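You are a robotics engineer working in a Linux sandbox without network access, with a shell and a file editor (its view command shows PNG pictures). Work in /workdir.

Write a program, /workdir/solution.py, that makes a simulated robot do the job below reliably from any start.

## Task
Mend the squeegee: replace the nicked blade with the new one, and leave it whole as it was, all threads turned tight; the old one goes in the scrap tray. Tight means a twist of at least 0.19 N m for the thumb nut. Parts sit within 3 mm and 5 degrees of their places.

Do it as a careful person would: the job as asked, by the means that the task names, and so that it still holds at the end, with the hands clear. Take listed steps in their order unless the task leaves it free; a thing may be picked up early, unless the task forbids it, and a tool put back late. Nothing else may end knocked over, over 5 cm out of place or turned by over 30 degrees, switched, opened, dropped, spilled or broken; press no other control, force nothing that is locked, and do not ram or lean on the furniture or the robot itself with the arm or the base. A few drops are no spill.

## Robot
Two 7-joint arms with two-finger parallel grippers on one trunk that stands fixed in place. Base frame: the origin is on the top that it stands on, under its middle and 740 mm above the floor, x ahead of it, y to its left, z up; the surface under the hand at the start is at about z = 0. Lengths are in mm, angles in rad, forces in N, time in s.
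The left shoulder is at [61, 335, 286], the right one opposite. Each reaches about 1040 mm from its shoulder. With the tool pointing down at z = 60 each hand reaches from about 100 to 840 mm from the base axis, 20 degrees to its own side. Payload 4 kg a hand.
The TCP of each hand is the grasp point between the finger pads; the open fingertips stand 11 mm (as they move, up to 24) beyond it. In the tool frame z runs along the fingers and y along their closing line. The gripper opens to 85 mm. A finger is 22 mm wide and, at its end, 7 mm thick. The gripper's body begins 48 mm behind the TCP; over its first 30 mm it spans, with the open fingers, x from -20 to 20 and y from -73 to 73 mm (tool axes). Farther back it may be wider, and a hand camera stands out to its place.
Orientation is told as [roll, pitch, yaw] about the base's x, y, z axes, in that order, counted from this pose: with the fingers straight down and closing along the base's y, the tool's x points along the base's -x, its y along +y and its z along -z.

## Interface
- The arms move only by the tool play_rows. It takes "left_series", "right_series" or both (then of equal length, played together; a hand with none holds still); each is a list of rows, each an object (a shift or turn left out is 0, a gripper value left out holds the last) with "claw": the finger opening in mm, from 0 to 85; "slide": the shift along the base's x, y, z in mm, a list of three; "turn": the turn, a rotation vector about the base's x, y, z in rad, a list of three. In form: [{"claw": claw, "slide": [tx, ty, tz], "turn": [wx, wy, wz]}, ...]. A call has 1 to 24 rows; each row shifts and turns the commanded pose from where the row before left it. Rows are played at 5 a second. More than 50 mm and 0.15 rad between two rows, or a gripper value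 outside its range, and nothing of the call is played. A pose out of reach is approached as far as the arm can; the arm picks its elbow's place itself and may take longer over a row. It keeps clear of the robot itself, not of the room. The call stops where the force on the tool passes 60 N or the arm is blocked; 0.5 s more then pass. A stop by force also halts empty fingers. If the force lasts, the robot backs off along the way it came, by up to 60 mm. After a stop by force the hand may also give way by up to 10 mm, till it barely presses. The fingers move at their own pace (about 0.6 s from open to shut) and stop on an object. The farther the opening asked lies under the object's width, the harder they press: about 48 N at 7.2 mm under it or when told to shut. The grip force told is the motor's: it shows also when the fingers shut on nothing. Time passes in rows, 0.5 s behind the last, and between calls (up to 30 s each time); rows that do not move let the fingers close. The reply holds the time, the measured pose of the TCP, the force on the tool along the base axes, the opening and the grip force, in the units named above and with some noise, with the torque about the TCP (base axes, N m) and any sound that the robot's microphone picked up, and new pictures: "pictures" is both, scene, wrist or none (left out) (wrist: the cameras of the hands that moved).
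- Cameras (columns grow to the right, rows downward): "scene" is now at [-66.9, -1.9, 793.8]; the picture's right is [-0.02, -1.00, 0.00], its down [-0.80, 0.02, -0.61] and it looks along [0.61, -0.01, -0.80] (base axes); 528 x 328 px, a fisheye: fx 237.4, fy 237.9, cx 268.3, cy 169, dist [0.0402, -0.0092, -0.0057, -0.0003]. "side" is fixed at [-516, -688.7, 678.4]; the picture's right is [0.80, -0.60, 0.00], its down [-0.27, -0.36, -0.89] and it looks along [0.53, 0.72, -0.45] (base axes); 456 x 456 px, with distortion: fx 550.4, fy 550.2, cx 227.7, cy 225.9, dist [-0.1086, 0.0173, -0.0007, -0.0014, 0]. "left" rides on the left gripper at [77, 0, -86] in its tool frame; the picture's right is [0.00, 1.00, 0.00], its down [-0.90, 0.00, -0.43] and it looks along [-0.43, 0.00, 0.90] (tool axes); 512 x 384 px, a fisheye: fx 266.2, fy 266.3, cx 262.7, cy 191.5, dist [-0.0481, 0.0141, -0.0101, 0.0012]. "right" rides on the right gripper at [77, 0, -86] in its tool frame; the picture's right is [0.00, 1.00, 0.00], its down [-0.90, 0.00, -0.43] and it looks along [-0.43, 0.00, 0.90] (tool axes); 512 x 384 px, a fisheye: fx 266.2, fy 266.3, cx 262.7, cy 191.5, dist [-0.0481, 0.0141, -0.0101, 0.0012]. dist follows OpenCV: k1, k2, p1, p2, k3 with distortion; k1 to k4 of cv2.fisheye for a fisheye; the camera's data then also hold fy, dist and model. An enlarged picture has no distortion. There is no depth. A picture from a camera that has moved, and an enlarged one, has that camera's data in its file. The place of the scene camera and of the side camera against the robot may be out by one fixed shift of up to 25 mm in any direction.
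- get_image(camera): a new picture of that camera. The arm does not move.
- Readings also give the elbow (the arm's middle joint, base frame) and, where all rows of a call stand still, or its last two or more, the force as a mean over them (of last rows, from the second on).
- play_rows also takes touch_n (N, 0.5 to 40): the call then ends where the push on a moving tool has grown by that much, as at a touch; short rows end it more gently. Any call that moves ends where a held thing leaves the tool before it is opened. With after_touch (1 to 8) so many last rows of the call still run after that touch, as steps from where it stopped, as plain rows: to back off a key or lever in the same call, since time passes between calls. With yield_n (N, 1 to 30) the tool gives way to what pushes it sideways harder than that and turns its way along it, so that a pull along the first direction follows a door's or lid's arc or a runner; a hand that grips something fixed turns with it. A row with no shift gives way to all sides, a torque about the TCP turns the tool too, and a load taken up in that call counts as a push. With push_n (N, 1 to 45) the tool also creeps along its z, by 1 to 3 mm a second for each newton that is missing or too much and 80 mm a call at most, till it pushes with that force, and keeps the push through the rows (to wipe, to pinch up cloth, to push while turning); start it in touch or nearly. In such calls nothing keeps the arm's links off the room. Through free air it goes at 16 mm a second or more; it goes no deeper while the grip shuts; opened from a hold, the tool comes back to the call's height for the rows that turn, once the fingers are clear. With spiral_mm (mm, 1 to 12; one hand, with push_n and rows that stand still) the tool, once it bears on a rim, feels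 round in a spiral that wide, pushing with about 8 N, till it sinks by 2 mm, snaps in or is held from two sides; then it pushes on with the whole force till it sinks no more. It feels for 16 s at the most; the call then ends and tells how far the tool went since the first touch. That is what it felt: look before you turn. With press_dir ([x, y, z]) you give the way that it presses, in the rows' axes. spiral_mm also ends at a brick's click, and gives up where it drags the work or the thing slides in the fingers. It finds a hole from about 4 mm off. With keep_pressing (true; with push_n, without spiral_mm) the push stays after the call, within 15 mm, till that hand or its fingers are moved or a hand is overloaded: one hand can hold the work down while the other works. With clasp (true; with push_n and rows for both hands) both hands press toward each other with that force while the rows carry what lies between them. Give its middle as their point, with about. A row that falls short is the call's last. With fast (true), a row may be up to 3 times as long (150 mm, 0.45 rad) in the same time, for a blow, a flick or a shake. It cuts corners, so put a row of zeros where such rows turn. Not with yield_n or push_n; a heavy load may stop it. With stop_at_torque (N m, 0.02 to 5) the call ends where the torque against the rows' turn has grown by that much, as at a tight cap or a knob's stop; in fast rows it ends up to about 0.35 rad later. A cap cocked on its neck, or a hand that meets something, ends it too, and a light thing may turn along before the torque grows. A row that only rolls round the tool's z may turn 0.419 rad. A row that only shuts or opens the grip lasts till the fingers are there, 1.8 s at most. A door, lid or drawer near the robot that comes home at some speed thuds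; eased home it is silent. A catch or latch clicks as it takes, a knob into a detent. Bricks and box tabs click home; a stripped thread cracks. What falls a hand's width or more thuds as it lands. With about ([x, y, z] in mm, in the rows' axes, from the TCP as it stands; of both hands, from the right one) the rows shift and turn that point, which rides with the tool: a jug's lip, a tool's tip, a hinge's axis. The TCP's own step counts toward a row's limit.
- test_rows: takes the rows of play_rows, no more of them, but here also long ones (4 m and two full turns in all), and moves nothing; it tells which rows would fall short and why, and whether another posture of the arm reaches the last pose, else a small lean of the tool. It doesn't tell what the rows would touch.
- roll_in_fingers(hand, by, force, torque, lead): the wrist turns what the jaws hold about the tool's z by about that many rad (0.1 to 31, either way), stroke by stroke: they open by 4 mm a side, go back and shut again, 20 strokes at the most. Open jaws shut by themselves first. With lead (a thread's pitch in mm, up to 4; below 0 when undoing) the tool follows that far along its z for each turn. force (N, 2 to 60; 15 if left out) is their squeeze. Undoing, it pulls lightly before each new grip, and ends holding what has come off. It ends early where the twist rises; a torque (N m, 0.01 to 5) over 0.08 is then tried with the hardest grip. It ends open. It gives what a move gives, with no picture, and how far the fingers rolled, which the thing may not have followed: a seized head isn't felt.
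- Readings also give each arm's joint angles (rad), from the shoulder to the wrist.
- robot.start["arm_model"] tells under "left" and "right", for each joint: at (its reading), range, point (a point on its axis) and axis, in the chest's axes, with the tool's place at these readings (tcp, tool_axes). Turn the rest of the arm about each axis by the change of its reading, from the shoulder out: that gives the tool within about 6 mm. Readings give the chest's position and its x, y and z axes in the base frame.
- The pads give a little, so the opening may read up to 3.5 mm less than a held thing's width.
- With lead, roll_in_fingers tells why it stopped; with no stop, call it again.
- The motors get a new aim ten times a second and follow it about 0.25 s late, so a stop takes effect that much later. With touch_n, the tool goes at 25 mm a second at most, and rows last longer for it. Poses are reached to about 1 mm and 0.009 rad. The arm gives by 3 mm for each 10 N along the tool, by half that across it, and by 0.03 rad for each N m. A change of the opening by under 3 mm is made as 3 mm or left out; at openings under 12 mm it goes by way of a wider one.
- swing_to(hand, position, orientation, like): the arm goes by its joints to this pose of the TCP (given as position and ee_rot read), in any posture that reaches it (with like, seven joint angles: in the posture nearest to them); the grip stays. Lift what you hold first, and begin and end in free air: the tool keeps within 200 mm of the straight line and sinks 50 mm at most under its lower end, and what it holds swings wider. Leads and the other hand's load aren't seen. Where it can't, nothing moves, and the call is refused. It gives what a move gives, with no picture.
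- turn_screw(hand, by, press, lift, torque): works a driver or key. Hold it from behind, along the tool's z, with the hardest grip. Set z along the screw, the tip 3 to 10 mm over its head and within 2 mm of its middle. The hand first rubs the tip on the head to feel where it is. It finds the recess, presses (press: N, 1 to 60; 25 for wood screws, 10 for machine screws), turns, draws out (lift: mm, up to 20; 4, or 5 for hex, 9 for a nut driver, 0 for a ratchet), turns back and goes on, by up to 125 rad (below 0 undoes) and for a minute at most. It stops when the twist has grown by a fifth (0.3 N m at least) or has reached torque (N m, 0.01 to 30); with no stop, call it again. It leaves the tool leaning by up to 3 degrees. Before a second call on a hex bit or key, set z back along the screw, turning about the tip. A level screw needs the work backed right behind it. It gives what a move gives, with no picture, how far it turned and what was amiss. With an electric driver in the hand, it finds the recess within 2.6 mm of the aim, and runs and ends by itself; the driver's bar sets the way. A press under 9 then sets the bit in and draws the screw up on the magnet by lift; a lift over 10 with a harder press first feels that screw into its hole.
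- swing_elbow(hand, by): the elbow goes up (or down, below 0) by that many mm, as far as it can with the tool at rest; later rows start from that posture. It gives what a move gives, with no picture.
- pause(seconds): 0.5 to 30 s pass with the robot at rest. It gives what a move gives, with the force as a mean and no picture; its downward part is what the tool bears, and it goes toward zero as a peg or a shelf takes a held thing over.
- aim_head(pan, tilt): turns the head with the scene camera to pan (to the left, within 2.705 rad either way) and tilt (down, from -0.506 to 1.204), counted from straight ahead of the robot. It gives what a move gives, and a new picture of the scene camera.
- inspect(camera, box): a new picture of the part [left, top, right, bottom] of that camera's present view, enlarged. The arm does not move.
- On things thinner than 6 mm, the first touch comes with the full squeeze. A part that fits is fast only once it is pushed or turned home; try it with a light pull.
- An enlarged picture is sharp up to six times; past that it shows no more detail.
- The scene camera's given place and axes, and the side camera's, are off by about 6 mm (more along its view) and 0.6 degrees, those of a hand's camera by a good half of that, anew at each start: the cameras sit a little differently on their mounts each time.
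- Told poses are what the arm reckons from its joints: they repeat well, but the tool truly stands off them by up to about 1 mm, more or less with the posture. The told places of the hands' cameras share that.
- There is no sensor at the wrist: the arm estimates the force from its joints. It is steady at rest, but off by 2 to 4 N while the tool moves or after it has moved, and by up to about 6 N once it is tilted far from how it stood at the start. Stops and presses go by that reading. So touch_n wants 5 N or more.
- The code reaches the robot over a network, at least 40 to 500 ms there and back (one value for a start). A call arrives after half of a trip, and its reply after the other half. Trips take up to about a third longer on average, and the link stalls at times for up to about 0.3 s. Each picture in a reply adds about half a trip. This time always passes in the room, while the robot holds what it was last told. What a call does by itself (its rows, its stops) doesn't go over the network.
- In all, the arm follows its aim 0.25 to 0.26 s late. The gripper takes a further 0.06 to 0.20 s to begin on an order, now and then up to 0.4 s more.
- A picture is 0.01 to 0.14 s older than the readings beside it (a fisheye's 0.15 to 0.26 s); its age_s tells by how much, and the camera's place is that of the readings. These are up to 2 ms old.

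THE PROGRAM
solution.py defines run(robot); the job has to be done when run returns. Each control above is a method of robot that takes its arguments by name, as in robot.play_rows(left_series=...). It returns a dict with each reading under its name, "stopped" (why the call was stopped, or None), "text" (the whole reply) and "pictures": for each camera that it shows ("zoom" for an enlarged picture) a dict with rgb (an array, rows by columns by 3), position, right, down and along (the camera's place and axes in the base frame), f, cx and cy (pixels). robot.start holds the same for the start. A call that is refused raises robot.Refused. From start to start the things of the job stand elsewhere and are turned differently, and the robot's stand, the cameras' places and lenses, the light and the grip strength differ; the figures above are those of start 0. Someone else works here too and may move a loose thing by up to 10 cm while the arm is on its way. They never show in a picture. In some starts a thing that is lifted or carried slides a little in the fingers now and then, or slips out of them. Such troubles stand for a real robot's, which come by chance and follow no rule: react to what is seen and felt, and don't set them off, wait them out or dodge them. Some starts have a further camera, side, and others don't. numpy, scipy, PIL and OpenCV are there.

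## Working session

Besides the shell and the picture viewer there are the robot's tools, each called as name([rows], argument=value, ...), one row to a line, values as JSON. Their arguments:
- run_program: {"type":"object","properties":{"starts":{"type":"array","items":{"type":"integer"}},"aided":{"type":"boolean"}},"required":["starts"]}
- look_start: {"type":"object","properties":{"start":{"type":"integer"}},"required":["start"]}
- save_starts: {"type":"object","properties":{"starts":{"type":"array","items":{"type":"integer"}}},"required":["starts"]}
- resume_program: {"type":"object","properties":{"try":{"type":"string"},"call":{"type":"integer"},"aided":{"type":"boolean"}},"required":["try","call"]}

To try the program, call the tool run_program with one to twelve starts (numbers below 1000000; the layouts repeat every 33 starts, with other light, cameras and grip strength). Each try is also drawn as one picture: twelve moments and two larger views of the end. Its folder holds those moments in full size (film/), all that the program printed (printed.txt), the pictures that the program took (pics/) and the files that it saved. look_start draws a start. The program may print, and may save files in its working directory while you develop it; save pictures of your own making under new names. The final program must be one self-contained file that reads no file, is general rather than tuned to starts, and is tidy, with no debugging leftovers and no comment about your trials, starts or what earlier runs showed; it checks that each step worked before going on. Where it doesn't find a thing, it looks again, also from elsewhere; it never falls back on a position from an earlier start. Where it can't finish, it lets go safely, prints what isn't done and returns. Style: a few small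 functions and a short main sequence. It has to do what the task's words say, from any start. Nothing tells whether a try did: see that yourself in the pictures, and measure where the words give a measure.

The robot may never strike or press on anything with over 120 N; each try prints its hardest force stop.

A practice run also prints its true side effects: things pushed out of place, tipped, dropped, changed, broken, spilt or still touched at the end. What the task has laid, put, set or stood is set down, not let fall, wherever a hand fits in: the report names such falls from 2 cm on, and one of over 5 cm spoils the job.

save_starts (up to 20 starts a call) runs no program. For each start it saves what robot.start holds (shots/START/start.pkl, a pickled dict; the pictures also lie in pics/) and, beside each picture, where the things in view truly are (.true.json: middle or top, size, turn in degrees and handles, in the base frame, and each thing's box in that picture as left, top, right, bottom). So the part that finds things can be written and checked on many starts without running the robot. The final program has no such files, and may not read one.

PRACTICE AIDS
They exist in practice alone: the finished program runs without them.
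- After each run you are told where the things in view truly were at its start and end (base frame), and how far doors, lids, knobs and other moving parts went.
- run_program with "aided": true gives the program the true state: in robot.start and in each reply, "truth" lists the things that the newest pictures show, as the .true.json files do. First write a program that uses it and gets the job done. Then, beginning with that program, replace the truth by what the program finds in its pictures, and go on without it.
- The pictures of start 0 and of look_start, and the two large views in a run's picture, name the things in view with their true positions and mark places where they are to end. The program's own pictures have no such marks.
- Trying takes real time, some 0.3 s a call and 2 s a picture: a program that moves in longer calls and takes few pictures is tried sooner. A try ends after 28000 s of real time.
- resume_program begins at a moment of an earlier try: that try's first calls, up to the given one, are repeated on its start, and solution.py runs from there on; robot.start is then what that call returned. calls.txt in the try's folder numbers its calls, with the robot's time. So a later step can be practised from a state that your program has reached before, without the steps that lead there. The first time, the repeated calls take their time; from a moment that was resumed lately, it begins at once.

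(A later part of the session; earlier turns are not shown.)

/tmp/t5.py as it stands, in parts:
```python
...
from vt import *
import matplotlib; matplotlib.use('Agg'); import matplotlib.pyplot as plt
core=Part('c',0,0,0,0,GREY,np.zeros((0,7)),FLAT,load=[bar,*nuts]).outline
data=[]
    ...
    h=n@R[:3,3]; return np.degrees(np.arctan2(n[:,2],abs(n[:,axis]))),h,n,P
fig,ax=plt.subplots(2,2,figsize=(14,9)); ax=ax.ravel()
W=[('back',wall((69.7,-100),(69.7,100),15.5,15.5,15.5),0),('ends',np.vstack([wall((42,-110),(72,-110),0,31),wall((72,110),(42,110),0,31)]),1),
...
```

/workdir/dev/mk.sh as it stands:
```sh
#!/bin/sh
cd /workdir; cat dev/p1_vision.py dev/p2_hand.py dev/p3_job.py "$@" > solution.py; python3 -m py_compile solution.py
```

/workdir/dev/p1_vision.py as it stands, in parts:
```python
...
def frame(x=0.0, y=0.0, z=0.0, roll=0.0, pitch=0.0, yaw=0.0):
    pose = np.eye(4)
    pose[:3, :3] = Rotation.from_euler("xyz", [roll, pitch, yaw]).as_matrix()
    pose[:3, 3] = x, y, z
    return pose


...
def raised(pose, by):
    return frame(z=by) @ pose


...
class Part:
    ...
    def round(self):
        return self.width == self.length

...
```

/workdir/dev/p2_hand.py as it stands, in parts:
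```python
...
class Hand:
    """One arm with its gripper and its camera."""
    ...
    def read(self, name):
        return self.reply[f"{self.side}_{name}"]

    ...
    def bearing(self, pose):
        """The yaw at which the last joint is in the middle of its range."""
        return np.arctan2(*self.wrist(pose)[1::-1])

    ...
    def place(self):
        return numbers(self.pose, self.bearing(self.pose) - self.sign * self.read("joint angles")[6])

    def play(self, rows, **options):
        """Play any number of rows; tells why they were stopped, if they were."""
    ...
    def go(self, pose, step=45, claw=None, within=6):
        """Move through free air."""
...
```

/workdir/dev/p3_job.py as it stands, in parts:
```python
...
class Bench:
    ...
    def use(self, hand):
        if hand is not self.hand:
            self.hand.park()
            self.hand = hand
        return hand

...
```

View /workdir/v/a.png

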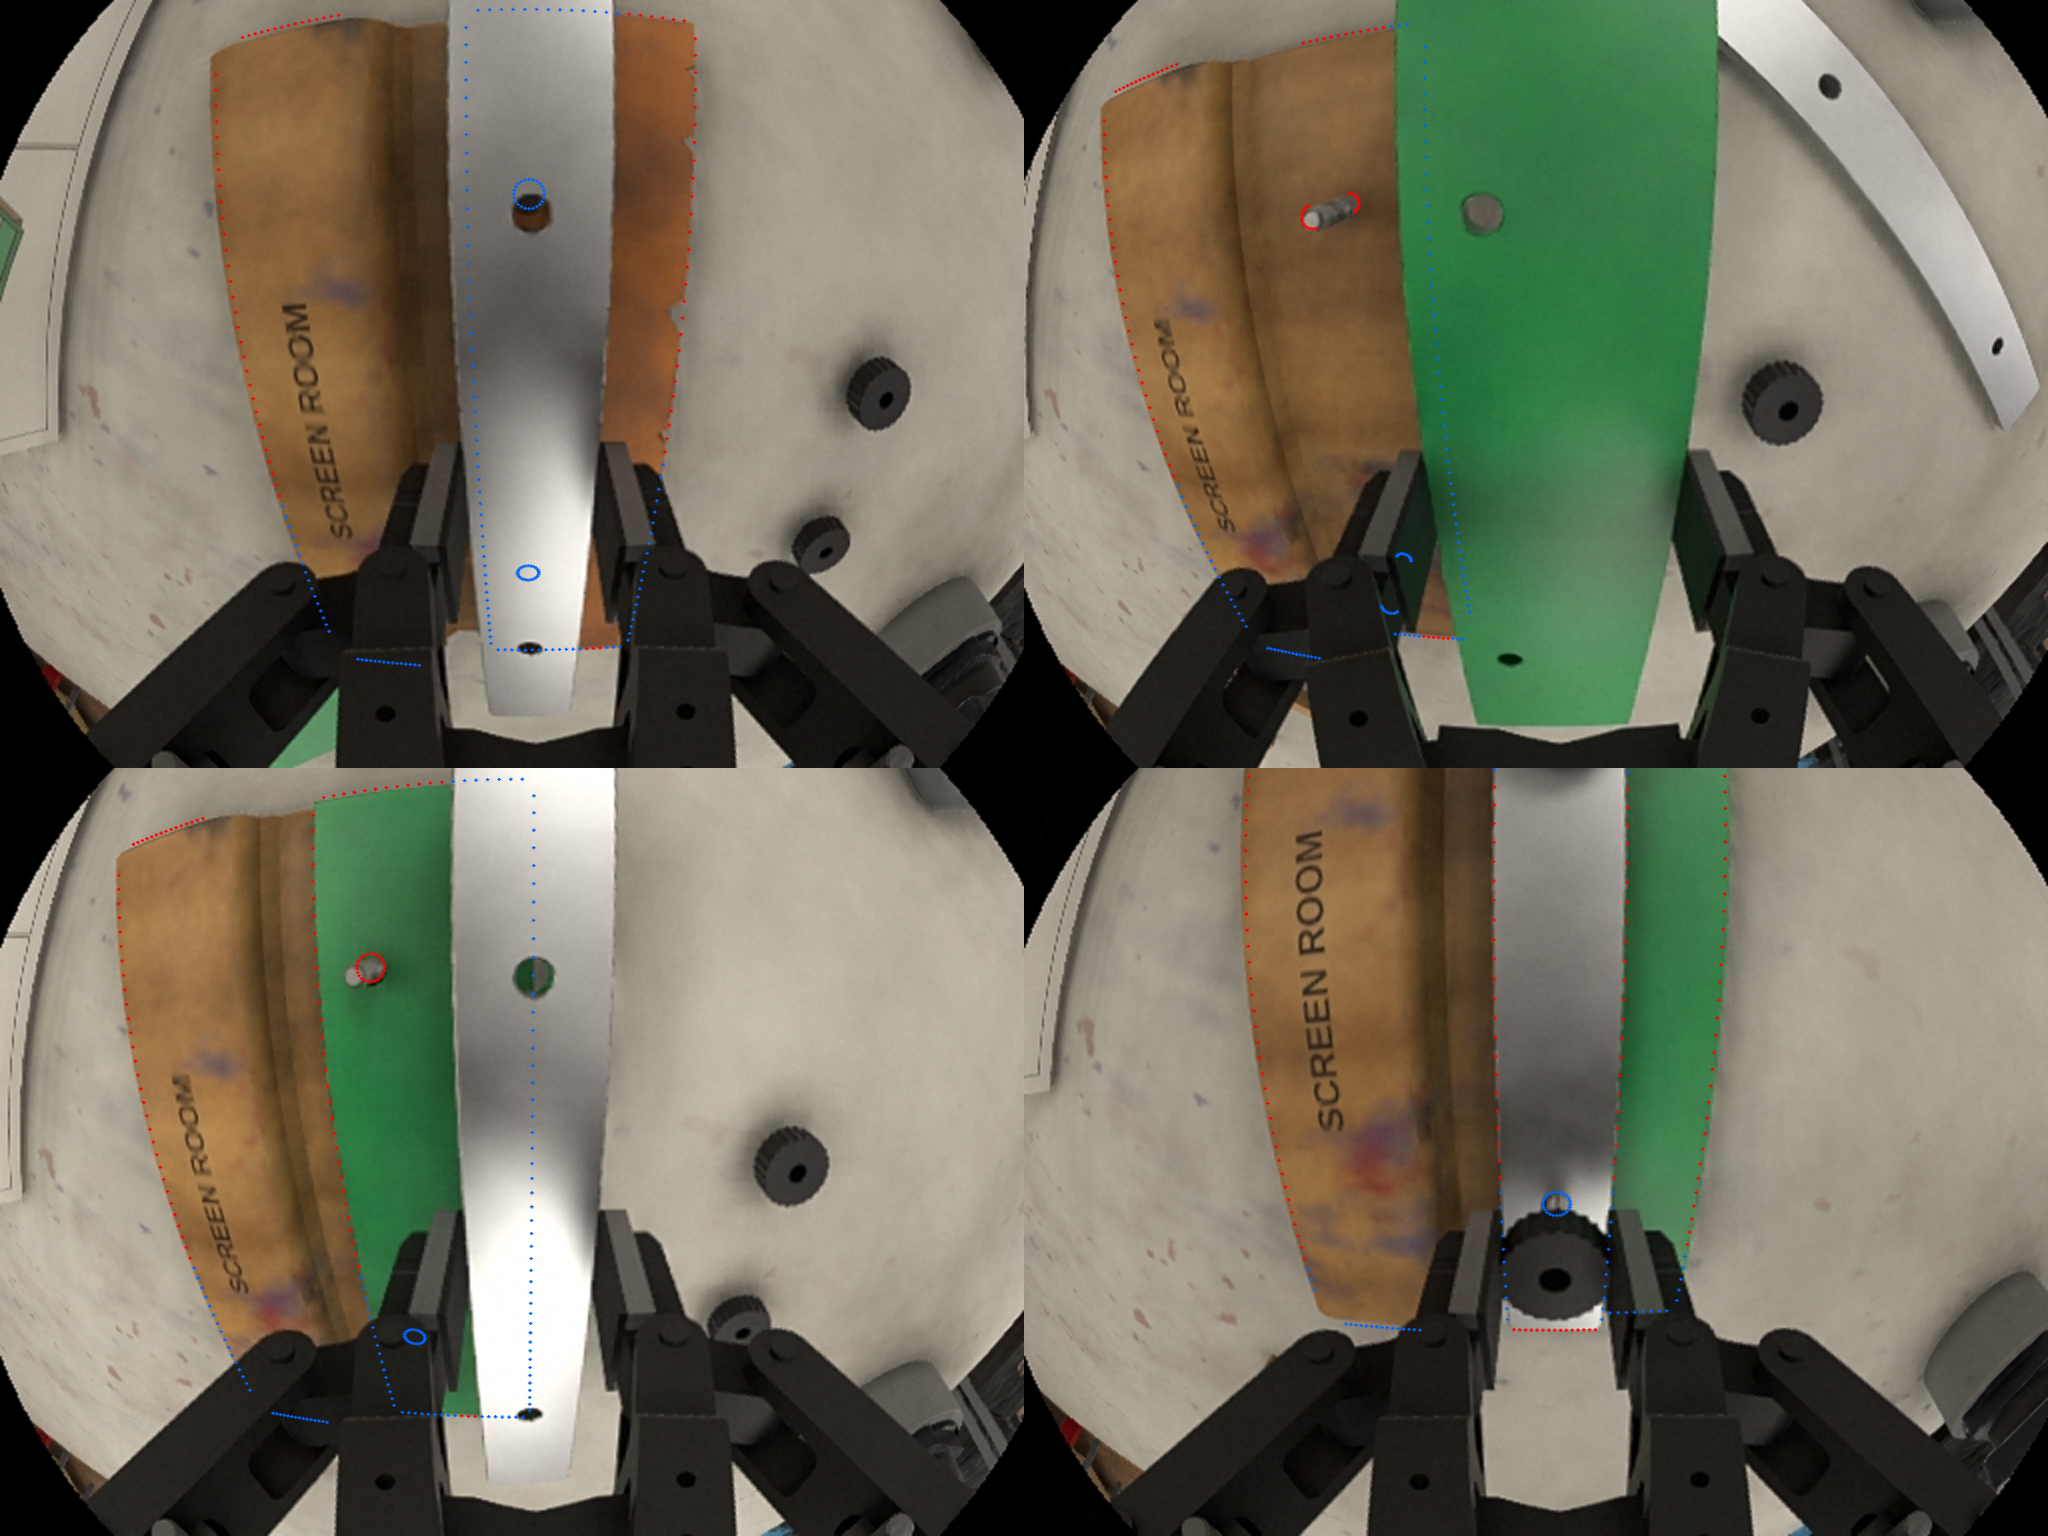

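```bash
cd /workdir && python3 - <<'E'
s=open('/tmp/t5.py').read()
s=s.replace("import matplotlib; matplotlib.use('Agg'); import matplotlib.pyplot as plt\n","").replace("fig,ax=plt.subplots(2,2,figsize=(14,9)); ax=ax.ravel()","ax=range(9)")
s=s[:s.index("    a.plot")]+'''    A=np.array(A);E=np.array(E); print(name,' | '.join('%d: %.2f±%.2f(%d)'%(np.mean(A[m]),np.median(E[m]),np.std(E[m]),m.sum()) for b in range(-20,60,8) if (m:=(A>=b)&(A<b+8)).any()))
'''
open('/tmp/t5.py','w').write(s)
E
python3 /tmp/t5.py; f=runs/014_start7/log.txt; grep -A3 'set_down' $f | grep -v EXTRA | cut -c1-120 | tail -12; grep -E 'standoff' $f; awk '$1>=339 && $1<=342' $f | grep '  \. ' | cut -c1-130
```

```text
back 3: 0.86±0.00(1) | 7: 0.93±0.14(14) | 15: 1.26±0.14(12) | 25: 1.42±0.26(14) | 31: 1.29±0.24(12) | 39: 1.50±0.17(11)
ends 10: -0.01±0.14(8) | 15: -0.17±0.24(22) | 22: -0.28±0.22(19) | 32: -0.75±0.43(25) | 39: -1.00±0.21(24) | 46: -1.11±0.26(11)
ledge ends 9: 0.23±0.19(16) | 15: 0.24±0.28(28) | 23: 0.05±0.22(18) | 31: -0.29±0.26(27) | 39: -0.38±0.22(29) | 44: -0.65±0.02(2)
blade front -12: -0.35±0.00(1) | -7: -0.28±0.17(11) | 0: 0.17±0.12(9) | 7: 0.13±0.13(14) | 16: 0.05±0.16(11) | 23: 0.11±0.10(16) | 28: 0.05±0.20(2)
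--
 270  789.7 >> set_down [324.1 -25.7 12.0 0.0 0.0 30.6] 4
 271  792.0         . l 3  [313.6, -32.0, 66.7] [0.003, 0.002, 2.105] F [-2.5, 0.8, -0.3] Tz 0.1 gap 56.1 25.2 j [1.  0.
 271  792.0       TRUE new blade 313,-32,51 y31 t0
--
 304  850.2 >> set_down [323.9 -25.6 21.0 0.0 0.0 30.5] 4
 305  852.5         . l 3  [323.6, -26.1, 73.4] [0.0, 0.018, 2.105] F [-0.7, -0.9, -0.1] Tz 0.17 gap 30.3 25.0 j [1.  0.
 305  852.5       TRUE clamp bar 324,-26,52 y30 t6
--
 338  909.0 >> set_down [355.2 -79.4 34.6 0.0 0.0 30.0] 1.50
 339  911.0         . l 1  [355.8, -79.0, 71.7] [0.003, 0.0, 2.093] F [-1.2, 0.7, 1.4] Tz 0.13 gap 24.8 21.2 j [1.1 0.7 
 339  911.0       TRUE thumb nut 356,-79,54 y162 t0
  82  182.0    standoff first nut -> 0.34 
 108  350.5    standoff first nut -> 6.16 
 138  406.8    standoff second nut -> 0.24 
 166  592.6    standoff second nut -> 6.49 
 349  927.0    standoff first nut -> 6.38 
 377 1103.2    standoff first nut -> 0.65 
 339  911.0         . l 1  [355.8, -79.0, 71.7] [0.003, 0.0, 2.093] F [-1.2, 0.7, 1.4] Tz 0.13 gap 24.8 21.2 j [1.1 0.7 0.3 0.3] 
 340  912.6         . l 3  [355.7, -79.6, 65.5] [-0.005, 0.005, 2.082] F [0.3, 1.5, 4.4] Tz 0.23 gap 24.8 21.6 j [1.1 0.7 0.3 0.3]
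 341  915.0         . l 5 {'touch_n': 7} [355.2, -79.8, 59.9] [0.001, 0.002, 2.081] F [1.7, 0.6, 1.8] Tz 0.19 gap 24.8 21.3 j [1.1
 342  916.5         . l 2  [355.3, -80.0, 62.8] [0.001, 0.002, 2.081] F [-0.1, 1.4, 0.4] Tz 0.1 gap 36.0 0.1 j [1.1 0.7 0.3 0.3] 
```

```bash
cd /workdir && cat > dev/e10.py <<'E'

def experiment(robot):
    h=Hand(robot,'left')
    def rp(tag):
        r=h.reply; T=r.get('truth') or []
        n=[t for t in T if t['name']=='thumb nut' and t['centre'][2]>30]; s=[t for t in T if t['name']=='clamp bar']
        print(tag,'%.0f'%r['time'],'yaw %.0f'%np.degrees(h.place[5]-y0),'z',r['left_position'][2],'Fz',r['left_force'][2],'Tz',r['left_wrist_torque'][2],r['left_finger_gap'],r['left_grasp_force'],'nut',n and n[0]['yaw'],'sq',s and s[0]['yaw'],(r['stopped'] or '')[:18])
    a=frame(355.3,-80.6,57); y0=h.bearing(a)+1.5; st=a@frame(yaw=y0)
    h.go(raised(st,25),claw=36); h.go(st,6)
    P=dict(pictures='wrist')
    def cyc(rows,**k):
        h.play([{'claw':0},{}],**P); rp('shut')
        for r in rows: h.play(r,push_n=10,**k,**P); rp(' turn')
        h.play([{}]*5,**P); rp(' wait')
        h.play([{'claw':36},{}],**P); rp(' open')
        h.go(a@frame(yaw=h.place[5]))
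    t=lambda x:{'turn':[0,0,x]}
    cyc([[t(-.1)]]*7)
    cyc([[t(-.05)]*12],stop_at_torque=.25)
    cyc([[t(-.05)]*12],stop_at_torque=.35)
    cyc([[t(-.05)]*12],stop_at_torque=.5)
    cyc([[t(.15)]]*2); cyc([[t(.15)]*2]); cyc([[t(.15)]*2]); cyc([[t(.15)]*2]); cyc([[t(.15)]*4])
    for q in(.1,.2,.3,.4): cyc([[t(-.06)]*24],stop_at_torque=q)
E
dev/mk.sh dev/e10.py dev/p9_debug.py
```

```text
(no output)
```

resume_program(try="runs/014_start7", call=376, aided=true)

```text
start 7: the program ran to its end; ended at 1245 s after 74 calls; force stops 0; side effects: none; picture: runs/015_start7/film.png
truly, at the start (base frame, mm): squeegee handle middle [349.0, -9.0, 18.0], turned -60.0 degrees; new blade middle [334.0, 253.0, 17.0], turned -101.0 degrees; clamp bar middle [321.0, -25.0, 25.0], turned -61.0 degrees; thumb nut middle [290.0, 29.0, 36.0], turned -60.0 degrees; thumb nut middle [351.0, -79.0, 36.0], turned -60.0 degrees; nicked blade middle [309.0, -32.0, 16.0], turned -60.0 degrees; scrap top [230.0, -377.0, 4.0], turned -116.0 degrees; blade rest middle [334.0, 253.0, 6.0], turned -101.0 degrees; leaflet middle [599.0, -102.0, 133.0], turned -91.0 degrees; scrap tray middle [230.0, -377.0, 15.0], turned -116.0 degrees
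truly, at the end (base frame, mm): squeegee handle middle [353.0, -11.0, 18.0], turned -60.0 degrees; new blade middle [313.0, -35.0, 16.0], turned -60.0 degrees; clamp bar middle [325.0, -28.0, 25.0], turned -60.0 degrees; thumb nut middle [214.0, -91.0, 8.0], turned -93.0 degrees; thumb nut middle [355.0, -81.0, 36.0], turned 51.0 degrees; nicked blade middle [231.0, -378.0, 9.0], turned -116.0 degrees; scrap top [230.0, -377.0, 4.0], turned -116.0 degrees; leaflet middle [599.0, -102.0, 133.0], turned -91.0 degrees; scrap tray middle [230.0, -377.0, 15.0], turned -116.0 degrees; blade rest middle [334.0, 253.0, 6.0], turned -101.0 degrees; headland piece middle [233.0, -925.0, 12.0], turned -73.0 degrees; cloud piece middle [344.0, -933.0, 12.0], turned -78.0 degrees
 -0.04 24.8 41.4 nut 55.0 sq -60.0 
 wait 1164 yaw -107 z 52.8 Fz 7.7 Tz 0.04 24.8 41.6 nut 55.0 sq -60.0 
 open 1166 yaw -107 z 52.7 Fz 0.9 Tz 0.11 36.7 0.1 nut 55.0 sq -60.0 
shut 1169 yaw -108 z 53.9 Fz 1.2 Tz 0.03 24.8 41.9 nut 56.0 sq -60.0 
 turn 1171 yaw -90 z 53.9 Fz 8.7 Tz 0.11 24.8 42.0 nut 73.0 sq -60.0 
 wait 1173 yaw -90 z 53.9 Fz 8.8 Tz 0.2 24.8 41.6 nut 73.0 sq -60.0 
 open 1175 yaw -90 z 53.9 Fz 0.9 Tz 0.27 36.7 0.1 nut 73.0 sq -60.0 
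shut 1178 yaw -90 z 53.0 Fz 0.6 Tz 0.34 24.8 41.5 nut 73.0 sq -60.0 
 turn 1180 yaw -73 z 53.0 Fz 13.2 Tz 0.16 24.8 41.9 nut 90.0 sq -60.0 
 wait 1182 yaw -73 z 53.0 Fz 12.9 Tz 0.17 24.8 41.7 nut 90.0 sq -60.0 
 open 1185 yaw -73 z 53.0 Fz 1.9 Tz 0.18 36.4 0.0 nut 90.0 sq -60.0 
shut 1188 yaw -73 z 52.8 Fz 5.2 Tz 0.2 24.8 42.1 nut 91.0 sq -60.0 
 turn 1189 yaw -56 z 52.8 Fz 10.1 Tz 0.17 24.8 41.5 nut 108.0 sq -60.0 
 wait 1192 yaw -56 z 52.8 Fz 9.8 Tz 0.2 24.8 41.7 nut 108.0 sq -60.0 
 open 1194 yaw -56 z 52.7 Fz 1.2 Tz 0.21 36.4 0.0 nut 108.0 sq -60.0 
shut 1197 yaw -56 z 52.7 Fz 1.1 Tz 0.23 24.8 41.8 nut 109.0 sq -60.0 
 turn 1199 yaw -22 z 52.8 Fz 10.8 Tz 0.23 24.8 41.6 nut 143.0 sq -60.0 
 wait 1201 yaw -22 z 52.8 Fz 10.6 Tz 0.24 24.8 42.0 nut 143.0 sq -60.0 
 open 1203 yaw -22 z 52.7 Fz 0.7 Tz 0.28 36.4 0.0 nut 143.0 sq -60.0 
shut 1206 yaw -22 z 52.6 Fz 3.0 Tz 0.23 24.8 41.9 nut 143.0 sq -60.0 
 turn 1209 yaw -38 z 52.6 Fz 2.3 Tz 0.32 24.8 41.8 nut 127.0 sq -60.0 stopped in row 7 (
 wait 1211 yaw -38 z 52.6 Fz 0.2 Tz 0.31 24.8 42.1 nut 127.0 sq -60.0 
 open 1213 yaw -38 z 52.5 Fz 0.0 Tz 0.32 36.4 0.0 nut 127.0 sq -60.0 
shut 1216 yaw -38 z 57.6 Fz 2.1 Tz 0.35 24.8 42.0 nut 127.0 sq -60.0 
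 turn 1221 yaw -105 z 57.3 Fz 0.6 Tz -0.02 24.8 41.8 nut 61.0 sq -60.0 stopped in row 21 
 wait 1224 yaw -105 z 57.3 Fz 2.0 Tz 0.19 24.8 41.8 nut 61.0 sq -60.0 
 open 1225 yaw -105 z 57.2 Fz 0.6 Tz 0.23 35.7 0.1 nut 61.0 sq -60.0 
shut 1228 yaw -105 z 57.4 Fz 1.5 Tz 0.34 24.8 41.8 nut 61.0 sq -60.0 
 turn 1230 yaw -107 z 57.4 Fz 0.8 Tz 0.26 24.8 41.3 nut 59.0 sq -60.0 stopped in row 3 (
 wait 1232 yaw -107 z 57.4 Fz 2.0 Tz 0.31 24.8 41.5 nut 59.0 sq -60.0 
 open 1234 yaw -107 z 57.3 Fz 0.9 Tz 0.29 35.7 0.0 nut 59.0 sq -60.0 
shut 1237 yaw -107 z 57.2 Fz 1.9 Tz 0.31 24.8 41.7 nut 59.0 sq -60.0 
 turn 1239 yaw -116 z 57.2 Fz 2.0 Tz 0.14 24.8 41.0 nut 51.0 sq -60.0 stopped in row 4 (
 wait 1242 yaw -116 z 57.2 Fz 1.6 Tz 0.24 24.8 41.1 nut 51.0 sq -60.0 
 open 1244 yaw -116 z 57.1 Fz 1.2 Tz 0.32 35.7 0.1 nut 51.0 sq -60.0
```

```bash
cd /workdir; head -26 runs/015_start7/printed.txt;  awk '$1>=349 && $1<=377' runs/014_start7/log.txt | grep -E 'TRUE' | cut -c1-150; grep 'stopped in row 7' runs/015_start7/log.txt | tail -1 | cut -c170-700
```

```text
shut 1109 yaw 0 z 56.8 Fz -0.9 Tz 0.28 25.2 42.1 nut 171.0 sq -60.0 
 turn 1111 yaw -6 z 56.8 Fz 10.2 Tz 0.43 25.2 41.1 nut 165.0 sq -60.0 
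 turn 1112 yaw -11 z 56.8 Fz 11.4 Tz 0.34 25.2 41.9 nut 160.0 sq -60.0 
 turn 1113 yaw -17 z 56.8 Fz 10.2 Tz 0.33 25.2 41.9 nut 154.0 sq -60.0 
 turn 1115 yaw -23 z 56.8 Fz 8.6 Tz 0.16 25.2 41.9 nut 148.0 sq -60.0 
 turn 1116 yaw -29 z 56.8 Fz 9.2 Tz 0.23 25.2 42.2 nut 142.0 sq -60.0 
 turn 1118 yaw -34 z 56.7 Fz 10.8 Tz 0.18 25.2 41.9 nut 136.0 sq -60.0 
 turn 1119 yaw -40 z 56.7 Fz 9.4 Tz 0.11 25.2 41.6 nut 130.0 sq -60.0 
 wait 1121 yaw -40 z 56.7 Fz 10.2 Tz 0.11 25.2 42.1 nut 130.0 sq -60.0 
 open 1123 yaw -40 z 56.5 Fz 2.4 Tz 0.07 36.0 0.1 nut 130.0 sq -60.0 
shut 1126 yaw -40 z 52.9 Fz 2.6 Tz 0.17 24.8 41.3 nut 130.0 sq -60.0 
 turn 1130 yaw -74 z 52.8 Fz 11.1 Tz 0.26 24.8 41.9 nut 96.0 sq -60.0 
 wait 1132 yaw -74 z 52.8 Fz 11.2 Tz 0.22 24.8 42.0 nut 96.0 sq -60.0 
 open 1135 yaw -74 z 52.7 Fz 2.1 Tz 0.26 36.7 0.2 nut 96.0 sq -60.0 
shut 1138 yaw -74 z 53.1 Fz 2.1 Tz 0.19 24.8 41.6 nut 95.0 sq -60.0 
 turn 1140 yaw -90 z 53.0 Fz 2.6 Tz 0.41 24.8 42.1 nut 79.0 sq -60.0 stopped in row 6 (
 wait 1143 yaw -90 z 53.0 Fz 2.2 Tz 0.55 24.8 41.3 nut 79.0 sq -60.0 
 open 1144 yaw -90 z 53.0 Fz 2.2 Tz 0.43 36.7 0.0 nut 79.0 sq -60.0 
shut 1147 yaw -90 z 57.5 Fz -0.5 Tz 0.24 24.8 41.8 nut 79.0 sq -60.0 
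 turn 1151 yaw -124 z 57.3 Fz 10.6 Tz 0.6 25.2 42.3 nut 46.0 sq -60.0 
 wait 1153 yaw -124 z 57.3 Fz 11.8 Tz 0.24 25.2 41.8 nut 46.0 sq -60.0 
 open 1156 yaw -124 z 57.2 Fz 0.8 Tz 0.16 36.0 0.1 nut 46.0 sq -60.0 
shut 1159 yaw -124 z 52.7 Fz 2.8 Tz 0.29 24.8 41.8 nut 46.0 sq -60.0 
 turn 1160 yaw -117 z 52.5 Fz 9.3 Tz -0.26 24.8 41.4 nut 48.0 sq -60.0 
 turn 1162 yaw -108 z 52.8 Fz 9.4 Tz -0.04 24.8 41.4 nut 55.0 sq -60.0 
 wait 1164 yaw -107 z 52.8 Fz 7.7 Tz 0.04 24.8 41.6 nut 55.0 sq -60.0 
 352  949.7       TRUE squeegee handle 353,-10,18 y30 t0; new blade 313,-34,16 y30 t0; clamp bar 325,-26,25 y30 t0; thumb nut 355,-80,42 y-89 t0
 354  973.3       TRUE thumb nut 355,-80,41 y20 t0
 356  991.2       TRUE thumb nut 356,-80,40 y134 t0
 358 1010.3       TRUE thumb nut 356,-80,40 y246 t0
 360 1027.1       TRUE clamp bar 324,-26,25 y30 t0; thumb nut 355,-80,39 y-6 t0
 361 1028.3       TRUE thumb nut 214,-91,8 y-3 t0
 362 1045.1       TRUE thumb nut 355,-81,38 y106 t0
 364 1063.4       TRUE new blade 312,-34,16 y30 t0; thumb nut 355,-81,37 y220 t0
 366 1080.4       TRUE new blade 313,-34,16 y30 t0; clamp bar 325,-27,25 y30 t0; thumb nut 355,-81,37 y-31 t0
 368 1087.9       TRUE squeegee handle 353,-11,18 y30 t0; thumb nut 355,-81,37 y262 t0
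[ 1.   0.8  0.  -0.8] stopped in row 7 (left hand): the torque grew by the amount asked; the commanded pose is now the measured one
```

```bash
cd /workdir && cat > dev/e10.py <<'E'

def experiment(robot):
    h=Hand(robot,'left')
    def nut():
        T=h.reply.get('truth') or []
        n=[t for t in T if t['name']=='thumb nut' and t['centre'][2]>30]; s=[t for t in T if t['name']=='clamp bar']
        return int(n[0]['yaw']-s[0]['yaw']-60),int(s[0]['yaw'])
    tz=lambda:h.read('wrist_torque')[2]
    a=frame(355.3,-80.6,57); y0=h.bearing(a)+1.5; st=a@frame(yaw=y0)
    h.go(raised(st,25),claw=36); h.go(st,6)
    P=dict(pictures='wrist'); t=lambda x:{'turn':[0,0,x]}
    def reset():
        h.play([{'claw':36},{}]); h.go(a@frame(yaw=y0-.3)); h.play([{'claw':0},{}],**P)
        d=np.radians(75-nut()[0]); h.play([t(d/12)]*12,push_n=20); h.play([{'claw':36,'slide':[0,0,5]},{}]); h.go(st)
    for claw,rate in((21,.1),(18,.1),(18,.4),(16,.1),(0,.1)):
        reset(); h.play([{'claw':claw},{}]); out=[]; g=h.read('grasp_force')
        for i in range(7):
            h.play([t(-rate)]*int(round(.4/rate)),push_n=12,**P); out.append((tz(),nut()[0]))
        h.play([{}]*5); w=tz(); z=h.read('position')[2]; h.play([{'claw':36},{}],**P)
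        print(claw,g,rate,' '.join('%.2f@%d'%o for o in out),'rest',w,tz(),'z',z,nut())
    reset()
    for q in(.45,.6,.8,1.,1.3,1.6):
        h.play([{'claw':36},{}]); h.go(st); h.play([{'claw':0},{}])
        s=h.play([t(-.06)]*20,push_n=22,stop_at_torque=q,**P); print(q,(s or '')[:18],tz(),nut(),h.read('position')[2],[k for k in h.reply if 'sound' in k or 'hear' in k])
E
dev/mk.sh dev/e10.py dev/p9_debug.py
```

```text
(no output)
```

resume_program(try="runs/014_start7", call=376, aided=true)

```text
start 7: the program crashed; ended at 1148 s after 20 calls; force stops 0; side effects: sq bar is still touched; picture: runs/016_start7/film.png
truly, at the start (base frame, mm): squeegee handle middle [349.0, -9.0, 18.0], turned -60.0 degrees; new blade middle [334.0, 253.0, 17.0], turned -101.0 degrees; clamp bar middle [321.0, -25.0, 25.0], turned -61.0 degrees; thumb nut middle [290.0, 29.0, 36.0], turned -60.0 degrees; thumb nut middle [351.0, -79.0, 36.0], turned -60.0 degrees; nicked blade middle [309.0, -32.0, 16.0], turned -60.0 degrees; scrap top [230.0, -377.0, 4.0], turned -116.0 degrees; blade rest middle [334.0, 253.0, 6.0], turned -101.0 degrees; leaflet middle [599.0, -102.0, 133.0], turned -91.0 degrees; scrap tray middle [230.0, -377.0, 15.0], turned -116.0 degrees
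truly, at the end (base frame, mm): squeegee handle middle [298.0, -45.0, 18.0], turned 3.0 degrees; new blade middle [301.0, -92.0, 17.0], turned 3.0 degrees; clamp bar middle [300.0, -78.0, 25.0], turned 3.0 degrees; thumb nut middle [211.0, -141.0, 8.0], turned -111.0 degrees; thumb nut middle [362.0, -75.0, 36.0], turned 100.0 degrees; nicked blade middle [231.0, -378.0, 9.0], turned -116.0 degrees; scrap top [230.0, -377.0, 4.0], turned -116.0 degrees; leaflet middle [599.0, -102.0, 133.0], turned -91.0 degrees; scrap tray middle [230.0, -377.0, 15.0], turned -116.0 degrees; blade rest middle [334.0, 253.0, 6.0], turned -101.0 degrees; headland piece middle [233.0, -925.0, 12.0], turned -73.0 degrees; cloud piece middle [344.0, -933.0, 12.0], turned -78.0 degrees
21 20.8 0.1 0.42@59 0.44@59 0.45@45 0.52@44 0.37@41 0.36@38 0.52@37 rest 0.42 0.3 z 52.7 (37, -60)
Traceback (most recent call last):
  File "solution.py", line 848, in run
    try: (globals().get('experiment') or _run)(_Robot(robot))
         ~~~~~~~~~~~~~~~~~~~~~~~~~~~~~~~~~~~~~^^^^^^^^^^^^^^^
  File "solution.py", line 774, in experiment
    reset(); h.play([{'claw':claw},{}]); out=[]; g=h.read('grasp_force')
    ~~~~~^^
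  File "solution.py", line 771, in reset
    h.play([{'claw':36},{}]); h.go(a@frame(yaw=y0-.3)); h.play([{'claw':0},{}],**P)
                              ~~~~^^^^^^^^^^^^^^^^^^^^
  File "solution.py", line 447, in go
    raise Trouble(f"the {self.side} hand did not get there: {stopped or 'out of reach'}")
<run_path>.Trouble: the left hand did not get there: out of reach
```

```bash
cd /workdir && python3 - <<'E'
s=open('dev/e10.py').read()
s=s.replace("h.play([{'claw':36},{}]); h.go(","h.play([{'claw':36,'slide':[0,0,4]},{'slide':[0,0,4]},{},{}]); h.go(")
s=s.replace("((21,.1),(18,.1),(18,.4),(16,.1),(0,.1))","((18,.1),(18,.4),(0,.1),(0,.4))")
s=s.replace("75-nut()[0]","100-nut()[0]").replace("out.append((tz(),nut()[0]))","out.append((tz(),nut()[0],h.read('position')[2]))").replace("'%.2f@%d'%o","'%.2f@%d/%.0f'%o").replace("push_n=12","push_n=15")
open('dev/e10.py','w').write(s)
E
dev/mk.sh dev/e10.py dev/p9_debug.py
```

```text
(no output)
```

resume_program(try="runs/014_start7", call=376, aided=true)

```text
start 7: the program ran to its end; ended at 1329 s after 96 calls; force stops 0; side effects: sq bar is still touched; sq nut1 is still touched; picture: runs/017_start7/film.png
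truly, at the start (base frame, mm): squeegee handle middle [349.0, -9.0, 18.0], turned -60.0 degrees; new blade middle [334.0, 253.0, 17.0], turned -101.0 degrees; clamp bar middle [321.0, -25.0, 25.0], turned -61.0 degrees; thumb nut middle [290.0, 29.0, 36.0], turned -60.0 degrees; thumb nut middle [351.0, -79.0, 36.0], turned -60.0 degrees; nicked blade middle [309.0, -32.0, 16.0], turned -60.0 degrees; scrap top [230.0, -377.0, 4.0], turned -116.0 degrees; blade rest middle [334.0, 253.0, 6.0], turned -101.0 degrees; leaflet middle [599.0, -102.0, 133.0], turned -91.0 degrees; scrap tray middle [230.0, -377.0, 15.0], turned -116.0 degrees
truly, at the end (base frame, mm): squeegee handle middle [417.0, -11.0, 18.0], turned -98.0 degrees; new blade middle [371.0, -5.0, 16.0], turned -98.0 degrees; clamp bar middle [385.0, -7.0, 25.0], turned -98.0 degrees; thumb nut middle [214.0, -91.0, 8.0], turned -93.0 degrees; thumb nut middle [376.0, -68.0, 36.0], turned -41.0 degrees; nicked blade middle [231.0, -378.0, 9.0], turned -116.0 degrees; scrap top [230.0, -377.0, 4.0], turned -116.0 degrees; leaflet middle [599.0, -102.0, 133.0], turned -91.0 degrees; scrap tray middle [230.0, -377.0, 15.0], turned -116.0 degrees; blade rest middle [334.0, 253.0, 6.0], turned -101.0 degrees; headland piece middle [233.0, -925.0, 12.0], turned -73.0 degrees; cloud piece middle [344.0, -933.0, 12.0], turned -78.0 degrees
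18 25.4 0.1 0.20@82/56 0.52@63/56 0.45@56/53 0.64@47/52 0.43@36/52 0.62@33/53 0.37@31/52 rest 0.39 0.12 z 52.5 (31, -60)
18 24.9 0.4 0.57@35/52 0.60@33/53 0.47@28/52 0.66@26/52 0.66@25/53 0.35@24/53 0.49@21/52 rest 0.36 0.27 z 52.4 (21, -60)
0 42.0 0.1 0.55@41/53 0.49@31/53 0.75@15/53 0.71@14/53 0.79@3/53 0.80@2/53 0.38@-2/53 rest 0.2 0.25 z 52.5 (-2, -60)
0 41.8 0.4 0.63@9/54 0.74@4/53 0.43@-2/53 0.66@-4/52 0.67@-5/53 0.45@-5/53 0.39@-6/52 rest 0.18 0.15 z 52.4 (-6, -58)
0.45 stopped in row 2 ( 0.11 (7, -78) 57.1 []
0.6 stopped in row 11  0.15 (6, -79) 52.7 []
0.8  0.6 (-3, -80) 52.7 []
1.0  0.61 (-3, -86) 52.4 []
1.3  0.97 (-3, -99) 52.5 []
1.6  0.62 (-3, -98) 52.3 []
```

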